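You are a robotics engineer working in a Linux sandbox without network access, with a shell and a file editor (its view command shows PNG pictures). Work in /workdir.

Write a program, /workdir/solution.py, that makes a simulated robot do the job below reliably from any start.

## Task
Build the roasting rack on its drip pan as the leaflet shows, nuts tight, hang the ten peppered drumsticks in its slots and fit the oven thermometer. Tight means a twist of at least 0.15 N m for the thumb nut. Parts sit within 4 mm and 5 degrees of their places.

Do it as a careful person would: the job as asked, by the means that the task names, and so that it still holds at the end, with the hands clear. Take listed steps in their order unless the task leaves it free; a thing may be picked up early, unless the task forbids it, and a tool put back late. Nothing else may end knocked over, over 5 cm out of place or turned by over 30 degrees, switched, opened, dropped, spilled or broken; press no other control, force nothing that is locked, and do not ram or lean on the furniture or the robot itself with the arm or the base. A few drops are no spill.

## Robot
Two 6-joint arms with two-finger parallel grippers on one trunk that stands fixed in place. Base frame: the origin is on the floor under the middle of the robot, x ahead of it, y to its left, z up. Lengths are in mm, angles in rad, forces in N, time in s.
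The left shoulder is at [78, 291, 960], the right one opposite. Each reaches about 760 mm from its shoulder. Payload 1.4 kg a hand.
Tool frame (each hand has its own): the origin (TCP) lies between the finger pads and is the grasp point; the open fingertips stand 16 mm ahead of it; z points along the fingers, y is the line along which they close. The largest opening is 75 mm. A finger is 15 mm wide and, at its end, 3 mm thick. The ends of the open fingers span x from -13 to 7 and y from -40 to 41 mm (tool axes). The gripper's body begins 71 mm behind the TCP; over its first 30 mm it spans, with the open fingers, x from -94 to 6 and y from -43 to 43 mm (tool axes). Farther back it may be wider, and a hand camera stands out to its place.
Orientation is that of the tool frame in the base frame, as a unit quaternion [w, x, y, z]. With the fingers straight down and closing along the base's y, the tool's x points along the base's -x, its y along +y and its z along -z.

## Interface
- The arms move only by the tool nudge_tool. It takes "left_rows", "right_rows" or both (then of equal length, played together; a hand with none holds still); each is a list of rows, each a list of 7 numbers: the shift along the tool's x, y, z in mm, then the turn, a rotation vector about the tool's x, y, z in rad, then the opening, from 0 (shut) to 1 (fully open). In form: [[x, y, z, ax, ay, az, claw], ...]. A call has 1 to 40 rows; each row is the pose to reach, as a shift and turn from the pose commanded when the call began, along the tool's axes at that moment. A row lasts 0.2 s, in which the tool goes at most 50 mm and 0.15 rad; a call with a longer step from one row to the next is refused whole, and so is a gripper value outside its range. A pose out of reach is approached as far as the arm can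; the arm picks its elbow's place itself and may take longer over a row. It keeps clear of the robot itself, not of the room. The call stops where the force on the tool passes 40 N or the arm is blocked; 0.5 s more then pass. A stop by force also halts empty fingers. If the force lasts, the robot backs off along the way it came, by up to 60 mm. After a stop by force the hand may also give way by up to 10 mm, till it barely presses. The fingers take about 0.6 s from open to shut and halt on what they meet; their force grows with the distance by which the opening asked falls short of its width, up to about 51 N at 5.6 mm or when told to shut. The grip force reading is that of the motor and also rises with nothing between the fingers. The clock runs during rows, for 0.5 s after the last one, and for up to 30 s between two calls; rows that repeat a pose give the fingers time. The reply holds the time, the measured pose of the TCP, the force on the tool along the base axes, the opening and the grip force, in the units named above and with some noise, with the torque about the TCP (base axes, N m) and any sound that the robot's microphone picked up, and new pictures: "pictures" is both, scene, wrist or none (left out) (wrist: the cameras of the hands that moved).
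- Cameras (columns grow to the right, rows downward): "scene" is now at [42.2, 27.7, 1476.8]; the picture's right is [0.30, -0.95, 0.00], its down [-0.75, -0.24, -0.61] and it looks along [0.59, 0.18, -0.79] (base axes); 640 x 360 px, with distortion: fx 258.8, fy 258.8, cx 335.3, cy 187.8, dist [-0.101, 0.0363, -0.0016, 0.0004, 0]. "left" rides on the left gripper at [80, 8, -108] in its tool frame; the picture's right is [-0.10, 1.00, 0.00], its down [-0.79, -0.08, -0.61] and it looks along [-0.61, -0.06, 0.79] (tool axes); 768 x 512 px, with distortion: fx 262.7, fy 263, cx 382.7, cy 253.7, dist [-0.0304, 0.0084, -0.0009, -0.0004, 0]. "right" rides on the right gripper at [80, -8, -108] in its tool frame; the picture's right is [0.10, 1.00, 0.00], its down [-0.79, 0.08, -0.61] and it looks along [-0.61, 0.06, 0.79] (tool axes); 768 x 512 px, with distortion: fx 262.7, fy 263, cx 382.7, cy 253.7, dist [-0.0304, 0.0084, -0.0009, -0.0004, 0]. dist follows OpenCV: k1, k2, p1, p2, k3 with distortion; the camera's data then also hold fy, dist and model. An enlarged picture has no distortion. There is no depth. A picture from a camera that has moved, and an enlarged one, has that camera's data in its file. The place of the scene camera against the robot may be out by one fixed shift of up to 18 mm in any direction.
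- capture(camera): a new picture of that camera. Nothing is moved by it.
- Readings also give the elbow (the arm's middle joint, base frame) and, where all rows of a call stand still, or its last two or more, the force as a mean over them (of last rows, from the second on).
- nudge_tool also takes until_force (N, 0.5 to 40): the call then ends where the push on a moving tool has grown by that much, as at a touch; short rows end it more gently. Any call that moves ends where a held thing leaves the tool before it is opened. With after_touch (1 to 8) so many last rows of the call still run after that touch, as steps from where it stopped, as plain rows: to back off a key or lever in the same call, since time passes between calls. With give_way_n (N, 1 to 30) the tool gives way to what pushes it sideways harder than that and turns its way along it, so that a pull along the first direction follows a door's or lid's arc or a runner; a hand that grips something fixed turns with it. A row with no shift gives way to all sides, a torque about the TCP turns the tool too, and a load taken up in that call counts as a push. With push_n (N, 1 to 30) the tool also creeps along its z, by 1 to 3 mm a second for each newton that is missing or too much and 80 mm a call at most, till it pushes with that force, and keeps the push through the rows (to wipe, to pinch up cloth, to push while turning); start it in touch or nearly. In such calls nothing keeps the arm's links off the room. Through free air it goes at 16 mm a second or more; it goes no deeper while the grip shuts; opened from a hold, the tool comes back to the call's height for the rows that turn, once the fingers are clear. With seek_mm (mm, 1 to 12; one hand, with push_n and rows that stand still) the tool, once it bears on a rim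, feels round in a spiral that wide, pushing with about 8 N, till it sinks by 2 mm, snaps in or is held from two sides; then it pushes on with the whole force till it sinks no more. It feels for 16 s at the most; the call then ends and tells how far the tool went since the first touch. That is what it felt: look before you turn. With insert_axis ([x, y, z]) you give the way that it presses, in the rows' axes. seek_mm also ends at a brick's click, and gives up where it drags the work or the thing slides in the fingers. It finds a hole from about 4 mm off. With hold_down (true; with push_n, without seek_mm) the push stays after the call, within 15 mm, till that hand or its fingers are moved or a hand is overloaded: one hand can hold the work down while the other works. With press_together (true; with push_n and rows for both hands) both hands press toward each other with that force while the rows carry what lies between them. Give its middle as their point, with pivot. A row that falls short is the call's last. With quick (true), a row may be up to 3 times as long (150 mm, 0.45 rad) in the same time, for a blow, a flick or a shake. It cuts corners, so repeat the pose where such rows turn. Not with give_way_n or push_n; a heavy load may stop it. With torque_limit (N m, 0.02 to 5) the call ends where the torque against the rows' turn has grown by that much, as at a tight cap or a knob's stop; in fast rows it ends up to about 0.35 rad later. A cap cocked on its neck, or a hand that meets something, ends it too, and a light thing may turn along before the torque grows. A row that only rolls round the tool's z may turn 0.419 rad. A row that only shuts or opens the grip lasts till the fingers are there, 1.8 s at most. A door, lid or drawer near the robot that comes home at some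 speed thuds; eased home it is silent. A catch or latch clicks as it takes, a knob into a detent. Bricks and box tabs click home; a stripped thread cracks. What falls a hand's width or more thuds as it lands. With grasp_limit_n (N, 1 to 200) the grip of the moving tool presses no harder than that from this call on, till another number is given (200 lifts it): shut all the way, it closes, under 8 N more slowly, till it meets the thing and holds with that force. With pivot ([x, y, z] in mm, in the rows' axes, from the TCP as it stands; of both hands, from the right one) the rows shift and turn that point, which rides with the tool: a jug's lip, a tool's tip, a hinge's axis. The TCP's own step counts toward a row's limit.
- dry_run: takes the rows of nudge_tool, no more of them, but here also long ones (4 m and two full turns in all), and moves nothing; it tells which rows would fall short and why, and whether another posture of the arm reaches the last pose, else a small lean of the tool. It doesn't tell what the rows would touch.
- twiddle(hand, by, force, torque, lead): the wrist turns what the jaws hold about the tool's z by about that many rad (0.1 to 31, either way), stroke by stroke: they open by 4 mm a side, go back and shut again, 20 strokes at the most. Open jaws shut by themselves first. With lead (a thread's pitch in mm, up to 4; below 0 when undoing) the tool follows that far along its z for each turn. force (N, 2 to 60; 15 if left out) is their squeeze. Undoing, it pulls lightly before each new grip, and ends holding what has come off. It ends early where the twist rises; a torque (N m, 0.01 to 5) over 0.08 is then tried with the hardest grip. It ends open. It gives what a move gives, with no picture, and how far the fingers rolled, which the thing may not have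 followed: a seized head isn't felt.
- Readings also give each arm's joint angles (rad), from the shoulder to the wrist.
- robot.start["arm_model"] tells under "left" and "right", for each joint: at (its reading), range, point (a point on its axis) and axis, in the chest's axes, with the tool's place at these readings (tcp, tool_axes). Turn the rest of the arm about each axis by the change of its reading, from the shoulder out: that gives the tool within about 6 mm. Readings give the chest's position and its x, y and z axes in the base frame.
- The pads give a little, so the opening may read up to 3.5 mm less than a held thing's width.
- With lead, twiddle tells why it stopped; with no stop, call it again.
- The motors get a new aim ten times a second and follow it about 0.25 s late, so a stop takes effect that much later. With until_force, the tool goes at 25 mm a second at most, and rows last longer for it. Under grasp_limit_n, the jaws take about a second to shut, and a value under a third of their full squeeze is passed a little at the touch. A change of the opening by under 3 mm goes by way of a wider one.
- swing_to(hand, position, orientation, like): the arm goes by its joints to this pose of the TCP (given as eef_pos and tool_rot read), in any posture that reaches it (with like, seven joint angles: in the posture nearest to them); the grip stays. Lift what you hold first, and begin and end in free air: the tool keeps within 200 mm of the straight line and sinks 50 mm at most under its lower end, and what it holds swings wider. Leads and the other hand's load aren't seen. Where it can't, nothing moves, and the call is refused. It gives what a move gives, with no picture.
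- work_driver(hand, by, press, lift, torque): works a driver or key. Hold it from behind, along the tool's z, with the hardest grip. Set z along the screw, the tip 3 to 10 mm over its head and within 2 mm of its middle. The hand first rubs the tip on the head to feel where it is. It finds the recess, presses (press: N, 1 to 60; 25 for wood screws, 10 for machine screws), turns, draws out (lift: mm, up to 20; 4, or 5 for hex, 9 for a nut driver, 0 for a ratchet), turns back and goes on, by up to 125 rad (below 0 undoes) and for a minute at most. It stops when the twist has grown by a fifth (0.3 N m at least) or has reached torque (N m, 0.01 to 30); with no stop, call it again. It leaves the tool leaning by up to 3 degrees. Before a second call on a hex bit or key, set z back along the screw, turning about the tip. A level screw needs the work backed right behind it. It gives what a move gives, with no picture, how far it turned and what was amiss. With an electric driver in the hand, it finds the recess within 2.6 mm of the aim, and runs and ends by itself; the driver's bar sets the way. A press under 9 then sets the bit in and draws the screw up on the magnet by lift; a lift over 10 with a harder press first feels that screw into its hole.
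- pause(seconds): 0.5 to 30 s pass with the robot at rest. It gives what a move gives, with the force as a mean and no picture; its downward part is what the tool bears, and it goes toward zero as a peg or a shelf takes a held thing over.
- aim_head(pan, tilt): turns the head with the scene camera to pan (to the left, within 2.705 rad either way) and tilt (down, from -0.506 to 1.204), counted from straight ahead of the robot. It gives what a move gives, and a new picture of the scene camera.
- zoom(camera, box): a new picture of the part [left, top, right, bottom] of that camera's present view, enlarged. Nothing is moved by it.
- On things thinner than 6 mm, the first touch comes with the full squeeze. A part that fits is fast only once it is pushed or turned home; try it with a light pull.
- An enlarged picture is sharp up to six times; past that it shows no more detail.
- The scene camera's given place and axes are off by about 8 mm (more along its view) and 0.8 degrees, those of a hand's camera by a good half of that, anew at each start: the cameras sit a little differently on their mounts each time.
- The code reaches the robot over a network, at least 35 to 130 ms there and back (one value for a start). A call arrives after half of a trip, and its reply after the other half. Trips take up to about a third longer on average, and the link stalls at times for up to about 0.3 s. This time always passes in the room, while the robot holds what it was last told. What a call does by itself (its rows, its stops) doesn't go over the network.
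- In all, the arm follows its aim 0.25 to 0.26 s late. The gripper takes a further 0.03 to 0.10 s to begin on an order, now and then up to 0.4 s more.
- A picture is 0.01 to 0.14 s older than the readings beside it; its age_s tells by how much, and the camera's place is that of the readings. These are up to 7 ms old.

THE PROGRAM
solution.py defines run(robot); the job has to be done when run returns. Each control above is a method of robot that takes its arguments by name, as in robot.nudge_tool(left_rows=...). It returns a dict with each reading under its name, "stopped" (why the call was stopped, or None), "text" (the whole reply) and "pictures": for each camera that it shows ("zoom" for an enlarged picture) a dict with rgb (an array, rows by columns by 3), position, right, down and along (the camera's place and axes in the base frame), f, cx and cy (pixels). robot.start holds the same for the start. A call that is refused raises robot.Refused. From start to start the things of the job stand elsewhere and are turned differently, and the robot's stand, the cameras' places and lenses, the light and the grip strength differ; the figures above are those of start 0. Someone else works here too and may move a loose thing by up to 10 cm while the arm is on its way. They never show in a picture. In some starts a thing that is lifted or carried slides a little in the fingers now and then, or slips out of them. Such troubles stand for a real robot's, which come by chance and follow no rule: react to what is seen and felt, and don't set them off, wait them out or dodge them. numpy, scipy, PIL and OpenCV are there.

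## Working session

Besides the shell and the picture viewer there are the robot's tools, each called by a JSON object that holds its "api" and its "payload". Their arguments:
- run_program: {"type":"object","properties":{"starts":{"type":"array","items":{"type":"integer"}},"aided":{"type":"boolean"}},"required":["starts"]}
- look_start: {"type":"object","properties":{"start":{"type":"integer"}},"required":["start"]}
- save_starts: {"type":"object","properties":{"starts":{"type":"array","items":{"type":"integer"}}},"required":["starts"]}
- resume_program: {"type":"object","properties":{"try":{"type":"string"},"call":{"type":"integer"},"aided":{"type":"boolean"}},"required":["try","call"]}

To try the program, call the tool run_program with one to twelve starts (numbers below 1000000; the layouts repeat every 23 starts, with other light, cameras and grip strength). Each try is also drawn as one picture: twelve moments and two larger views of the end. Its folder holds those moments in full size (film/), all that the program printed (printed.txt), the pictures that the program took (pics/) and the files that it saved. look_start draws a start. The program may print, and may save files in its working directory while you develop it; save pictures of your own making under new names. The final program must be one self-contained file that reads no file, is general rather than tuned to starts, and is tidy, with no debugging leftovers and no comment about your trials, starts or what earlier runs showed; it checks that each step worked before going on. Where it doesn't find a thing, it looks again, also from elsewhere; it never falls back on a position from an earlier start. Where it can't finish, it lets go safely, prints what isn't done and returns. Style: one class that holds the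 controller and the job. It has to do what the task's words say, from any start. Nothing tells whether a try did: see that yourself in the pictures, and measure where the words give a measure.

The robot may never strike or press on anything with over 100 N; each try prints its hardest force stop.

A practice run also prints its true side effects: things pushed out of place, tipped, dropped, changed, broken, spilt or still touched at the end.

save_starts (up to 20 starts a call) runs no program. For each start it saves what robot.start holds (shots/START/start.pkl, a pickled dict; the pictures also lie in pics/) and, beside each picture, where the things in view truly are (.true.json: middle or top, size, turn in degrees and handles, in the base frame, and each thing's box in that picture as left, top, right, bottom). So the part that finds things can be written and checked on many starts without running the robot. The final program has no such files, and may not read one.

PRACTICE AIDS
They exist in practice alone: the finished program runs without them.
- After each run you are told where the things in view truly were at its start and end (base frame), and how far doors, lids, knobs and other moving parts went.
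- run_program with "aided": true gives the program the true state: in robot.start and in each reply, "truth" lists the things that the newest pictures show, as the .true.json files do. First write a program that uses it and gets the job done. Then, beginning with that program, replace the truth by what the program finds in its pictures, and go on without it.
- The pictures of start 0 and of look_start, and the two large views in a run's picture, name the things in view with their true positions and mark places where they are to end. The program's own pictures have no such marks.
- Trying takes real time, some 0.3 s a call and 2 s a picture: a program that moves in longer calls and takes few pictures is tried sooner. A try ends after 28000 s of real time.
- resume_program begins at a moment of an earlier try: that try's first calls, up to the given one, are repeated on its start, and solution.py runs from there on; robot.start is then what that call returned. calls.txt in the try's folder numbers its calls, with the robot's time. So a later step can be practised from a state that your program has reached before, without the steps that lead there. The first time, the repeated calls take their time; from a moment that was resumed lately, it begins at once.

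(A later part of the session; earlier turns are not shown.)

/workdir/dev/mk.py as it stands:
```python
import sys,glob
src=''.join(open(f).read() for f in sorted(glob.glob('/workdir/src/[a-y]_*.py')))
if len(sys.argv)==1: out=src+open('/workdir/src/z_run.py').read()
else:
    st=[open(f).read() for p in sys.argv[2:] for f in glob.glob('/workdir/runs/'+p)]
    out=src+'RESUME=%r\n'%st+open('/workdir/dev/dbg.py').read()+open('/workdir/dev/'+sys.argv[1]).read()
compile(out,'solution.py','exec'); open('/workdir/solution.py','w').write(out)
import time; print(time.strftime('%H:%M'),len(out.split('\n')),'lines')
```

```bash
cd /workdir/src; cat h_job.py z_run.py; cat ../dev/dbg.py ../dev/x10.py
```

```text
    # The job

    def get_ready(self):
        """Finds the kit and measures the errors of both arms."""
        self.parts, self.holders, self.obstacles = [], [], {}
        for hand in HANDS:
            pose = self.tool(hand)
            pose[2, 3] = max(pose[2, 3], 1005)
            self.slide(hand, pose, step=30)
        self.park()
        self.find_site()
        self.place_room()
        self.overview((PLATE, DRUMSTICK, LEG, POST, THERMOMETER))
        self.holders = [inverse(self.mat) @ leg.pose for leg in self.known(LEG) if leg.pose[2, 2] > 0.9]
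        self.obstacles["unexplored"] = [block((-210, -600, 700), (600, 600, 920))]
        for hand in HANDS:
            self.calibrate(hand)
            self.park()
        del self.obstacles["unexplored"]
        self.place_room()

    def push_in(self, kind, goal):
        """Fits a leg, a nut or the thermometer, which go into their places from above."""
        hand, tool = self.bring(kind, goal)
        self.mate(hand, goal, tool)
        self.confirm(self.let_go(hand, goal, fitted=True), goal)

    def fit_plate(self, goal):
        """Puts the plate over the four studs, with the head's camera watching it; where a stud stops it, it is tried elsewhere."""
        on_studs, misses = shifted(goal, STUD_LENGTH * UP), []
        hand, tool = self.bring(PLATE, goal)
        self.travel(hand, shifted(self.carrying(hand, on_studs, tool), 24 * UP))
        view = self.face(RACK)
        self.sight_plate(hand, view)
        for _ in range(25):
            aim = nudged(on_studs, best_guess(self.random, goal[:3, 3] - view.pose[:3, 3], HOLES, misses))
            for _ in range(4):
                tool = self.carrying(hand, aim, tool)
                self.settle(hand, shifted(tool, 5 * UP), 0, tries=1)
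                holes = self.sight_plate(hand, view)
                if np.linalg.norm((holes - placed(aim, HOLES) - 5 * UP) * [1, 1, 0.2], axis=1).max() < 0.75:
                    break
            misses.append((holes - placed(on_studs, HOLES))[:, :2])
            self.plumb(hand, tool, 5, -10)
            if self.sight_plate(hand, view)[:, 2].max() < on_studs[2, 3] - 5:
                self.plumb(hand, tool, -10, -STUD_LENGTH - 6, step=4)
                self.confirm(self.let_go(hand, goal, fitted=True), goal)
                self.forget(self.known(THERMOMETER))
                return
            self.plumb(hand, tool, -10, 14, step=5)
        raise Trouble("the plate does not go over the studs")

    def hang_drumstick(self, goal):
        """Gets a drumstick to hang straight, slides its shank into the slot from the side, and sets its knuckle down on the plate."""
        hand, tool = self.bring(DRUMSTICK, goal)
        arm, outward = self.arms[hand], np.array([0, np.sign(goal[1, 3]), 0])
        if np.linalg.norm(self.held(hand)[:3, 3] - goal[:3, 3]) < 35:
            tool = self.carrying(hand, goal, self.tool(hand))
        else:
            tool = self.straightened(hand, goal, tool)
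            self.glide(hand, shifted(tool, 62 * outward + 10 * UP))
            if (tool @ arm.hold)[2, 2] < np.cos(8 * DEG):
                for squeeze in (LOOSE_SQUEEZE, LOOSE_SQUEEZE, DRUMSTICK.squeeze):
                    self.set_jaws(hand, 0, squeeze)
            tool = self.straightened(hand, goal, tool)
            self.slide(hand, shifted(tool, 36 * outward + 10 * UP), step=8)
        self.slide(hand, shifted(tool, 8 * UP), step=6)
        self.look(hand)
        # Let go, a drumstick that hangs askew slides toward its thick end; any drumstick tends to slide outward.
        tool = shifted(tool, 20 * (tool @ arm.hold)[:3, 2] * [1, 1, 0] - 0.7 * outward)
        self.settle(hand, shifted(tool, 1.5 * UP), 1.0, [knuckle_of(arm.hold)], height=0.5)
        self.check_grip(hand)
        self.confirm(self.let_go(hand, frame(goal[:3, 3], spin(2, heading_of(tool))), fitted=True), goal)

    def done(self, kind, goal):
        part = self.occupant(kind, goal)
        return part is not None and (kind is not NUT or part.tight)

    def fit(self, kind, goal):
        """Does one step of the leaflet."""
        if kind in (PLATE, DRUMSTICK, THERMOMETER) and self.missing(kind):
            self.reclaim(kind, goal)
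        if not self.occupant(kind, goal):
            self.find((NUT, THERMOMETER) if kind is NUT else (kind,))
            if kind is PLATE:
                self.fit_plate(goal)
            elif kind is DRUMSTICK:
                self.hang_drumstick(goal)
            else:
                self.push_in(kind, shifted(goal, THREAD_LENGTH * UP) if kind is NUT else goal)
        if kind is NUT:
            self.tighten(self.occupant(NUT, goal), goal)

    def inspect(self):
        """Looks over the finished rack; a part that is not in its place goes off the record of what is done."""
        for kind, goal in STEPS[len(CORNERS):]:
            self.confirm(self.occupant(kind, goal), goal)
        self.park()

    def insist(self, step, *arguments):
        """Does a step, and after a trouble clears the hands and does it again."""
        for arm in self.arms.values():
            arm.spurned = []
        for attempts_left in reversed(range(ATTEMPTS)):
            try:
                return step(*arguments)
            except self.troubles:
                self.recover()
                if not attempts_left:
                    raise

    def complete(self):
        for kind, goal in STEPS:
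            if not self.done(kind, goal):
                self.insist(self.fit, kind, goal)

    def work(self):
        try:
            self.insist(self.get_ready)
            self.complete()
            for _ in range(ATTEMPTS):
                with suppress(*self.troubles):
                    self.inspect()
                    print("The rack is built, with its nuts tight, the drumsticks hung and the thermometer fitted.")
                    return
                self.complete()
            raise Trouble("the rack does not pass its last inspection")
        except self.troubles as trouble:
            left = [kind.name for kind, goal in STEPS if not self.done(kind, goal)]
            print("Stopped, since %s. Not done: %s." % (trouble, ", ".join("%d %s" % (left.count(name), name) for name in dict.fromkeys(left))))


def run(robot):
    RackBuilder(robot).work()

import pickle, base64, zlib, time, traceback, os
np.set_printoptions(precision=1,suppress=True,linewidth=170)
LAY={0: [440, 495, 635, -286], 1: [440, 395, 609, -346], 2: [440, 495, 635, -196], 3: [440, 395, 619, -311], 4: [440, 445, 530, -255], 5: [490, 495, 289, -444], 6: [390, 395, 541, -346], 7: [390, 495, 269, -222], 8: [490, 395, 669, -457], 9: [490, 395, 657, -372], 10: [490, 345, 781, -470], 11: [490, 345, 324, -424], 12: [490, 295, 326, -383], 13: [490, 395, 496, -505], 14: [440, 345, 269, -382], 15: [490, 295, 571, -380], 16: [490, 345, 766, -437], 17: [490, 395, 683, -329], 18: [390, 445, 606, -130], 19: [490, 345, 670, -356]}
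LAST=['']
def _logged(f):
    def g(*a,**k):
        r=f(*a,**k); LAST[0]='%d %.2f'%(r.hits,r.share); return r
    return g
fit_edges=_logged(fit_edges); refit=_logged(refit)
class TimeUp(BaseException): pass
class Debug(RackBuilder):
    cap=1e9; keeping=True
    def layout(s):
        k=np.array([v for nm in('plate','therm') for v in ([t['centre'] for t in s.truth if nm in t['name']]+[[np.nan]*3])[0][:2]])
        n=min(LAY,key=lambda n:np.nansum(np.abs(k-LAY[n]))); return n if np.nansum(np.abs(k-LAY[n]))<6 else -1
    def __init__(s,robot):
        s.n=0; s.t=0; s.tag=''; s.pending=[]; s.logf=open('log.txt','w'); os.makedirs('v',exist_ok=True); s.truth={}; s.true_pan=None
        if robot.start['t']<1:
            RackBuilder.__init__(s,robot)
            for t in s.truth:
                if 'plate' in t['name']: s.true_pan=np.array([t['centre'][0],t['centre'][1]-365,0])
        s.robot=robot; s.troubles=(Trouble,robot.Refused)
        for st in RESUME:
            st=pickle.loads(zlib.decompress(base64.b64decode(st)))
            if all(np.linalg.norm(st['arms'][h].read[:3,3]-robot.start[h+'_eef_pos'])<1.5 for h in HANDS) and abs(st['t']-robot.start['t'])<60:
                s.__dict__.update(st); s.note(robot.start); s.say('resumed at',s.n)
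                for p in s.parts: p.kind=globals()[p.kind.upper()]
                break
        else:
            assert not RESUME or robot.start['t']<1,'no state'
    def say(s,*a):
        print('[%d %.0fs]'%(s.n,s.t),*a,file=s.logf,flush=True)
    def note(s,r):
        s.t=r.get('t',s.t)
        if r.get('truth'): s.truth=r['truth']
        return RackBuilder.note(s,r)
    def call(s,control,**k):
        s.flush()
        if s.t>s.cap: raise TimeUp
        try: r=RackBuilder.call(s,control,**k)
        except s.robot.Refused as e: s.say('  REFUSED',control,str(e)[:200]); raise
        s.n+=1
        extra=[l[:230] for l in r['text'].split('\n') if l and not l.startswith(('t:','left_','right_','chest','head','left joints allow','right joints allow','picture','Picture'))]
        if control not in('capture','zoom','aim_head') and (r.get('stopped') or extra): s.say('  !',control,extra or r.get('stopped'))
        return r
    def keep(s,v,cam):
        if s.keeping: s.pending.append((v,cam,s.n,s.tag))
        return v
    def flush(s):
        for v,cam,n,tag in s.pending:
            d=dict(png=cv2.imencode('.jpg',v.image[...,::-1],[1,95])[1],focal=v.focal,centre=v.centre,pose=v.pose,cam=cam,tag=tag,t=s.t,gains=s.gains[cam],mask=None if v.mask is None else cv2.imencode('.png',v.mask)[1])
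            if cam in HANDS: a=s.arms[cam]; d.update(tool=s.tool(cam),width=a.width,hold=None if a.part is None else (a.part.kind.name,inverse(s.tool(cam))@s.held(cam)))
            d['parts']=[(p.kind.name,p.pose) for p in s.parts if p.pose is not None]; d['extra']=getattr(v,'extra',[])
            pickle.dump(d,open('v/%04d.pkl'%n,'wb'))
        s.pending=[]
    def mark(s,kind,pose):
        if s.pending: s.pending[-1][0].extra=getattr(s.pending[-1][0],'extra',[])+[(kind.name,pose)]
    def picture(s,c): return s.keep(RackBuilder.picture(s,c),c)
    def enlarged(s,c,*a,**k): return s.keep(RackBuilder.enlarged(s,c,*a,**k),c)
    def panorama(s,*a,**k): return s.keep(RackBuilder.panorama(s,*a,**k),'scene')
    def desc(s,k,p): return '%s t%.0f y%.0f'%(middle_of(k,p).round(1),np.arccos(np.clip(p[2,2],-1,1))/DEG,np.arctan2(p[1,2],p[0,2])/DEG)
    def hl(s,T): return 'h%d l%d r%d'%(heading_of(T)/DEG,np.arctan2(-T[2,0],-T[2,2])/DEG,np.arcsin(T[2,1])/DEG)
    def overview(s,kinds):
        RackBuilder.overview(s,kinds)
        for k in kinds: s.say('stock',k.name,' '.join(s.desc(k,p.pose) for p in s.known(k)))
    def take_stock(s,view,kind,spots):
        m=s.missing(kind); RackBuilder.take_stock(s,view,kind,spots)
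        if m!=s.missing(kind) and view.image.shape[1]==768: s.say('  hand found',kind.name,s.desc(kind,s.parts[-1].pose))
    def balance(s,c,v): RackBuilder.balance(s,c,v); s.say('gains',c,(s.gains[c]*100).round())
    def follow_pan(s,m): RackBuilder.follow_pan(s,m); p=inverse(s.mat); s.say('PAN',m[:2,3],'%.2f'%(turn_of(m[:3,:3])[2]/DEG),'total',p[:2,3],'%.2f'%(turn_of(p[:3,:3])[2]/DEG))
    def face(s,p): return s.keep(RackBuilder.face(s,p),'scene')
    def reclaim(s,k,g): s.say('  reclaim?'); RackBuilder.reclaim(s,k,g)
    def aim_hand(s,p,*a):
        h=RackBuilder.aim_hand(s,p,*a); s.say('  aim_hand',np.round(p),h); return h
    def fit(s,kind,place):
        s.tag=kind.name; s.say('STEP',kind.name,place[:3,3]); RackBuilder.fit(s,kind,place)
    def pick_up(s,move):
        part=move.part
        s.say('PICK',move.hand,part.kind.name,s.desc(part.kind,part.pose),'at',move.height,'d%.0f'%np.linalg.norm(placed(part.pose,[move.height*UP])[0]-move.tool[:3,3]),s.hl(move.tool),'->',move.place[:3,3].round(),'t%d'%(np.arccos(np.clip(move.place[2,2],-1,1))/DEG),s.hl(move.end))
        r=RackBuilder.pick_up(s,move); s.rep(move.hand,'  picked %s'%r); return r
    def close_look(s,hand,part):
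        r=RackBuilder.close_look(s,hand,part); s.say('  close',r,s.desc(part.kind,part.pose)); return r
    def check_hold(s,hand,*a,**k):
        h=inverse(s.tool(hand))@s.held(hand); v=RackBuilder.check_hold(s,hand,*a,**k); p=s.arms[hand].hold; d=difference(p,h); kind=s.arms[hand].part.kind
        s.mark(kind,s.tool(hand)@p); s.say('  hold',LAST[0],d[:3],d[3:]/DEG,'w',s.arms[hand].width,'tilt %.1f'%(np.arccos(np.clip((s.tool(hand)@p)[2,2],-1,1))/DEG)); return v
    def straightened(s,hand,goal,tool):
        r=RackBuilder.straightened(s,hand,goal,tool); s.say('  straight',s.hl(tool),'->',s.hl(r),'askew %.1f'%(np.arccos(min(1,(r@s.arms[hand].hold)[2,2]))/DEG),'kn',knuckle_of(s.arms[hand].hold)); return r
    def plumb(s,hand,tool,a,b,*r,**k):
        A=s.arms[hand]; pt=A.hold[:,3]; p0=((s.tool(hand)-tool)@pt)[:3]
        RackBuilder.plumb(s,hand,tool,a,b,*r,**k)
        if b<a: s.say('  plumb %.0f>%.0f'%(a,b),'aim',(tool@pt)[:2],'from',p0,'to',((s.tool(hand)-tool)@pt)[:3],'F',A.force.round())
    def sight_mouth(s,hand,view,place):
        p=RackBuilder.sight_mouth(s,hand,view,place); s.say('  mouth',LAST[0],(p-place)[:3,3])
        if s.pending: s.pending[-1][0].extra=[('mouth '+s.arms[hand].part.kind.name,p)]
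        return p
    def true(s,name,near=None):
        out=[(placed(s.mat,[np.array(t['centre'])-s.true_pan])[0].round(1).tolist(),t['yaw'],t['tilt']) for t in s.truth if name in t['name']] if s.true_pan is not None else []
        return out if near is None else sorted(out,key=lambda o:np.linalg.norm(o[0]-near))[:1]
    def sight_plate(s,hand,view):
        pose=s.held(hand); r=RackBuilder.sight_plate(s,hand,view); p=s.held(hand); d=difference(p,pose); s.mark(PLATE,p)
        s.say('  plate',LAST[0],p[:3,3],(turn_of(p[:3,:3])/DEG*100).round()/100,'moved',d[:3],d[3:]/DEG,'top %.1f'%(r[:,2].max()-923)); return r
    def sight_fitted(s,part,camera,view):
        f=RackBuilder.sight_fitted(s,part,camera,view); s.mark(part.kind,f.pose); d=difference(f.pose,part.pose)
        s.say('  fitted',part.kind.name,camera,'%.2f'%f.score,f.pose[:3,3],'off',d[:3],d[3:]/DEG,'TRUE',s.true(part.kind.name,part.pose[:3,3])); return f
    def learn_errors(s,hand,slopes,fit):
        T=s.tool(hand); RackBuilder.learn_errors(s,hand,slopes,fit); d=difference(s.tool(hand),T)
        s.say('  look',hand,fit.hits,'%.2f'%fit.share,d[:3],d[3:]/DEG)
    def look(s,hand,*a,**k):
        v=RackBuilder.look(s,hand,*a,**k)
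        if not v.matched: s.say('  look',hand,'UNMATCHED')
        return v
    def settle(s,hand,goal,tol,tips=((0,0,10),),**k):
        n=s.n; RackBuilder.settle(s,hand,goal,tol,tips,**k)
        if tol and s.n-n>1: s.say('  settle',s.n-n,(placed(s.tool(hand),tips)-placed(goal,tips))[0])
    def recover(s):
        tb=traceback.format_exc().split('\n'); s.say('RECOVER',tb[-2],[l.split(', in ')[-1] for l in tb if ', in ' in l]); RackBuilder.recover(s)
    def stroke_plan(s,nut,seat):
        p=RackBuilder.stroke_plan(s,nut,seat); s.say('  strokes',p.hand,'lean %d from %d span %d'%(p.lean/DEG,p.first/DEG,(p.first-p.last)/DEG)); return p
    def run_down(s,plan,nut):
        s.rounds=[]; z=nut.pose[2,3]
        try: RackBuilder.run_down(s,plan,nut)
        finally: s.say('  run %.1f>%.1f'%(z,nut.pose[2,3]),' | '.join(s.rounds[::2]),'BACK',' | '.join(s.rounds[1::2][-2:]))
    def test_stroke(s,plan,idle=None):
        s.rounds=[]; r=RackBuilder.test_stroke(s,plan,idle); s.say('  test','idle' if idle is None else (r[-1]-idle[len(r)-1]).round(2),' | '.join(s.rounds[:-1])); return r
    def go_round(s,plan,start,end,step,**k):
        RackBuilder.go_round(s,plan,start,end,step,**k); a=s.arms[plan.hand]; tool=s.tool(plan.hand)
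        aside=np.linalg.norm((tool - nut_holds(plan.seat, heading_of(tool), plan.lean))[:2] @ [-2, 0, 9, 1])
        s.rounds.append('T%d l%.0f a%.0f w%.0f'%(a.torque[2]*100,(heading_of(tool)-end+np.pi)%(2*np.pi)/DEG-180,aside,a.width))
    def rep(s,hand,tag,goal=None):
        a=s.arms[hand]; T=s.tool(hand); d=None if goal is None else difference(T,goal)
        s.say(tag,hand,T[:3,3],*(() if goal is None else ('off',d[:3],d[3:]/DEG)),'F',a.force,'w',a.width)
    def checkpoint(s,name):
        s.call('pause',seconds=0.5)
        st={k:v for k,v in s.__dict__.items() if k not in('robot','logf','pending','truth','troubles','cap')}
        for p in s.parts: p.kind=p.kind.name
        blob=pickle.dumps(st)
        for p in s.parts: p.kind=globals()[p.kind.upper()]
        open('cp_%s.txt'%name,'w').write(base64.b64encode(zlib.compress(blob)).decode()); s.say('CHECKPOINT',name,s.n)
    def steps(s,steps):
        for kind,place in steps:
            if not s.done(kind,place): s.insist(s.fit,kind,place)
def run(robot):
    t0=time.time(); s=Debug(robot)
    try: experiment(s)
    except TimeUp: s.say('TIME UP')
    except Exception:
        s.say(traceback.format_exc()); print(traceback.format_exc()[-300:])
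    s.flush(); s.say('END real %.0f cpu %.0f'%(time.time()-t0,time.process_time()))
def phase(s,steps,cap,name):
    s.cap=cap
    try: s.steps(steps); s.checkpoint(name); return True
    except TimeUp: s.say('PHASE TIME UP',name)
    except s.troubles as e: s.say('PHASE FAILED',name,e)
    except Exception: s.say('PHASE BUG',traceback.format_exc())
    s.cap=s.t+100; RackBuilder.recover(s)
def experiment(s):
    global LOOSE_SQUEEZE
    n=s.layout(); s.say('layout',n); s.cap=750
    LOOSE_SQUEEZE={2:1.0,6:1.0,11:2.2,13:2.2}.get(n,1.5); s.say('loose',LOOSE_SQUEEZE)
    s.insist(s.get_ready); s.say('leaflet',s.leaflet[:2,3]); s.steps(STEPS[:5]); s.checkpoint('plate')
    phase(s,STEPS[5:9],min(s.t+1050,1500),'nuts')
    phase(s,STEPS[9:19],min(s.t+560,2000),'hung'); s.say(s.true('drum'))
    phase(s,STEPS[19:],s.t+180,'all'); s.cap=s.t+60
    for kind,goal in STEPS[4:]:
        if s.occupant(kind,goal): s.sight_fitted(s.occupant(kind,goal),'scene',s.rack_view() if kind is PLATE else s.face(RACK))
    s.say(s.true('drum'),s.true('therm')); print([k.name for k,g in STEPS if not s.done(k,g)])
```

```bash
cd /workdir/dev; export OMP_NUM_THREADS=1; python mk.py; python names.py; ls /workdir/runs | tail -15; cat t73.py; cat mock.py | head -80
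```

```text
05:49 2196 lines
unused local between change
unused local polygon_edges step
unused local misses at
unused local socket_edges eye
unused local socket_edges step
unused local holds_on solid
unused local part_boxes pose
unused local search tilt
unused local search middles
unused local search_nuts near
unused local finger_boxes opening
unused local survey landmarks
unused local known kind
unused local known fitted
unused local forget parts
unused local ground on_plate
unused local slot_costs skip
unused local stops headings
unused local next_move runs
unused local lift_way change
unused globals {'run'}
unused methods {'__init__'}
unknown self attrs set()
017_start39
017_start40
017_start41
018_start20
018_start21
018_start22
018_start48
018_start49
018_start52
018_start54
018_start57
018_start59
018_start60
018_start61
018_start65
from load import *
runs=sorted(r.split('/')[-1] for r in glob.glob('/workdir/runs/01[78]_start*') if glob.glob(r+'/cp_plate.txt'))
for run in runs:
    b=CP(run,'plate'); b.random=np.random.default_rng(0); b.__dict__.setdefault('mat',np.eye(4))
    for a in b.arms.values(): a.spurned=[]
    print(run,int(run[9:])%23,b.site[:2,3].round(),end=' ')
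    D=sorted(b.known(DRUMSTICK),key=lambda p:-p.pose[0,3]); b.forget(D[2:]+b.known(NUT)); b.parts+=[part_at(k,g,True) for k,g in STEPS[5:13]]
    for p in sorted(D[:2],key=lambda p:-p.pose[1,3]):
        (c,),(t,)=b.hold_costs(DRUMSTICK,p.pose[None],(p,))
        back=(np.swapaxes(t[:,:3,:3],1,2)@-p.pose[:3,2])[:,0]>0
        for m in (back,~back):
            k=np.argmin(np.where(m,c,np.inf)); T=t[k]
            print('| %s %.1f h%d l%d r%d'%(HANDS[k//36][0],c[k],heading_of(T)/DEG,np.arctan2(-T[2,0],-T[2,2])/DEG,np.arcsin(T[2,1])/DEG) if m[k] and c[k]<99 else '| -',end=' ')
        print('   ',end='')
    print()
from load import *
def desc(p): return '%s t%d y%d'%(middle_of(p.kind,p.pose).round().astype(int),np.arccos(np.clip(p.pose[2,2],-1,1))/DEG,np.arctan2(p.pose[1,2],p.pose[0,2])/DEG)
def hl(T): return 'h%d l%d r%d'%(heading_of(T)/DEG,np.arctan2(-T[2,0],-T[2,2])/DEG,np.arcsin(T[2,1])/DEG)
PANS={0:(440,130),1:(440,30),2:(440,130),3:(440,30),4:(440,80),5:(490,130),6:(390,30),7:(390,130),8:(490,30),9:(490,30),10:(490,-20),11:(490,-20),12:(490,-70),13:(490,30),14:(440,-20),15:(490,-70),16:(490,-20),17:(490,30),18:(390,80),19:(490,-20)}
class MockRobot:
    class Refused(Exception): pass
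    def __init__(s):
        s.start=pickle.load(open('/workdir/shots/0/start.pkl','rb')); s.t=0; s.n=0; s.w={h:75. for h in HANDS}; s.between={h:0 for h in HANDS}; s.seated=lambda:False
        s.pose={h:frame(s.start[h+'_eef_pos'],Rotation.from_quat(np.roll(s.start[h+'_tool_rot'],-1)).as_matrix()) for h in HANDS}
    def reply(s):
        r=dict(t=s.t,stopped=None,text=''); s.n+=1
        for h in HANDS:
            r.update({h+'_eef_pos':s.pose[h][:3,3],h+'_tool_rot':np.roll(Rotation.from_matrix(s.pose[h][:3,:3]).as_quat(),1),h+'_gripper_width':s.w[h],h+'_ft_force':[0,0,0],h+'_wrist_torque':[0,0,0.5*(20<s.w[h]<25)]})
        return r
    def nudge_tool(s,**k):
        json.dumps(k)
        for h in HANDS:
            rows=k.get(h+'_rows')
            if rows:
                rows=np.array(rows); assert len(rows)<=40 and np.isfinite(rows).all()
                w=max(rows[-1,6]*75,s.between[h]); s.t+=0.2*len(rows)+0.6+0.8*(abs(w-s.w[h])>1)
                s.pose[h]=s.pose[h]@frame(rows[-1,:3],turn(rows[-1,3:6])); s.w[h]=w
        r=s.reply()
        if 'torque_limit' in k and s.seated(): r['stopped']='torque'
        return r
    def pause(s,seconds): s.t+=seconds; return s.reply()
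    def swing_to(s,**k): json.dumps(k); return s.reply()
import load;  load.friction_play=lambda t:0*t; load.load_lead=lambda j,l:0*j
THERM={4:(90,-335,772,90,-100),6:(175,-354,762,90,59),0:(185.3,-417.4,753,162,179),1:(201.5,-374.4,761.8,89,4),2:(174.6,-346.4,767.9,65,-140),3:(145.2,-340.8,777.7,64,179),7:(-82.3,-356.9,772.8,73,0),11:(-195.3,-416.7,762,93,-156),12:(-151.3,-283.5,771.7,91,69),14:(-144,-364,777.7,64,-8),16:(303,-428,763,73,-13),18:(191.9,-188.4,761.9,92,137)}
LEAF={0:(231,-28,8),1:(275,-4,-2.5),3:(231,-52,-1),5:(235,0,-4),6:(247,-60,3.5),7:(231,-28,-2.5),9:(267,-64,11),11:(267,0,-16),12:(223,-68,-1),14:(275,-36,-1),16:(243,-32,8),18:(207,4,2)}
def leaf(v): x,y,a=LEAF.get(v.n,(225,-30,0)); return frame((x,y,742),spin(2,a*DEG)@spin(1,-60*DEG))
load.find_leaflet=leaf
class Mock(RackBuilder):
    quiet=False
    def __init__(s,n,nuts=()):
        RackBuilder.__init__(s,MockRobot()); s.n=n; s.nuts=nuts; s.pics=0; s.picks={}
        for a in s.arms.values(): a.errors[18:24]=0
    def say(s,*a):
        if not s.quiet: print('   [%ds]'%s.robot.t,*a)
    def find_site(s): s.pics+=1; s.site=frame((*PANS[s.n],0)); s.leaflet=leaf(s)
    def balance(s,*a): pass
    def face(s,p): s.pics+=1; return Record(pose=frame((-400,0,1480)))
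    def sight_mouth(s,h,v,p): s.pics+=1; return p
    def calibrate(s,h): pass
    def look(s,h,*a,**k): s.pics+=1
    def survey(s,p): s.pics+=2; return Record()
    def sight_plate(s,h,v): s.pics+=1; p=s.held(h); return placed(p,HOLES*np.sign(p[0,0]))
    def sight_fitted(s,part,c,v): s.pics+=1; return Record(score=1,pose=part.pose)
    def close_look(s,h,p,*a,**k): s.pics+=2; return True
    def check_hold(s,*a,**k): s.pics+=2; return Record(pose=s.camera(a[0]))
    def tighten(s,nut,goal):
        t=s.robot.t; p=s.stroke_plan(nut,goal)
        RackBuilder.tighten(s,nut,goal); s.say('   strokes',p.hand,'lean %d from %d span %d'%(p.lean/DEG,p.first/DEG,(p.first-p.last)/DEG),'%ds'%(s.robot.t-t))
    def reclaim(s,*a): s.pics+=3
    def recover(s):
        import traceback; s.say('RECOVER',traceback.format_exc().split('\n')[-2],[l.split(', in ')[-1] for l in traceback.format_exc().split('\n') if ', in ' in l]); RackBuilder.recover(s)
    def overview(s,kinds):
        def add(k,p): s.parts.append(Record(kind=k,pose=p,fitted=False,tight=False,allowance=0))
        if PLATE in kinds:
            add(PLATE,frame((0,365,764.5))); add(POST,frame((116,-367,750)))
            for x in(-35,30):
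                for y in(-335,-400): add(LEG,frame((x,y,750)))
            for x in(-141,-65,-3,73,134):
                for k in(-1,1): add(DRUMSTICK,posed(DRUMSTICK,np.array([x,k*232,768.5]),spin(2,-k*np.pi/2)@spin(1,93*DEG)))
        if THERMOMETER in kinds and s.missing(THERMOMETER):
            t=[t for t in truth0(s.n) if 'therm' in t['name']][0]; A=spin(2,(t['yaw']+180)*DEG)@spin(1,t['tilt']*DEG)
            q=THERM.get(s.n)
            add(THERMOMETER,posed(THERMOMETER,np.array(q[:3]),spin(2,q[4]*DEG)@spin(1,q[3]*DEG)) if q else frame(np.array(t['centre'])-[*PANS[s.n],0]-40*A[:,2],A))
        if NUT in kinds and s.missing(NUT):
            rs=np.random.default_rng(s.n); nuts=list(s.nuts)
            for p in pickle.load(open('/workdir/dev/nuts.pkl','rb')).get(s.n,[]) if not nuts else (): add(NUT,p)
            while s.missing(NUT):
                x,y,t,yaw=nuts.pop() if nuts else (rs.uniform(-190,200),rs.uniform(-500,-295),rs.choice([0,0,90,90,180]),rs.uniform(0,360))
                g=750 if abs(x)<170 and abs(y)<440 else 740
                if s.nuts or distances(np.array([[x,y,g+10.]]),s.boxes(skip=('ground',)))[0]>25: add(NUT,posed(NUT,np.array([x,y,g+{0:10,180:5,90:12}[t]]),spin(2,yaw*DEG)@spin(1,t*DEG)))
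    def pick_up(s,move):
        s.robot.between[move.hand]=move.width-1; part=move.part; s.picks[part.kind.name]=s.picks.get(part.kind.name,0)+1
        if part.kind.name in SHOW: s.say('pick',move.hand,part.kind.name,desc(part),'at',move.height,hl(move.tool),'->',(move.place[:3,3]).round(),'t%d'%(np.arccos(move.place[2,2])/DEG),hl(move.end))
        return RackBuilder.pick_up(s,move)
    def draw_back(s,h): s.robot.between[h]=23 if s.parts and any(p.kind is NUT and p.fitted and not p.tight for p in s.parts) else 0; RackBuilder.draw_back(s,h)
```

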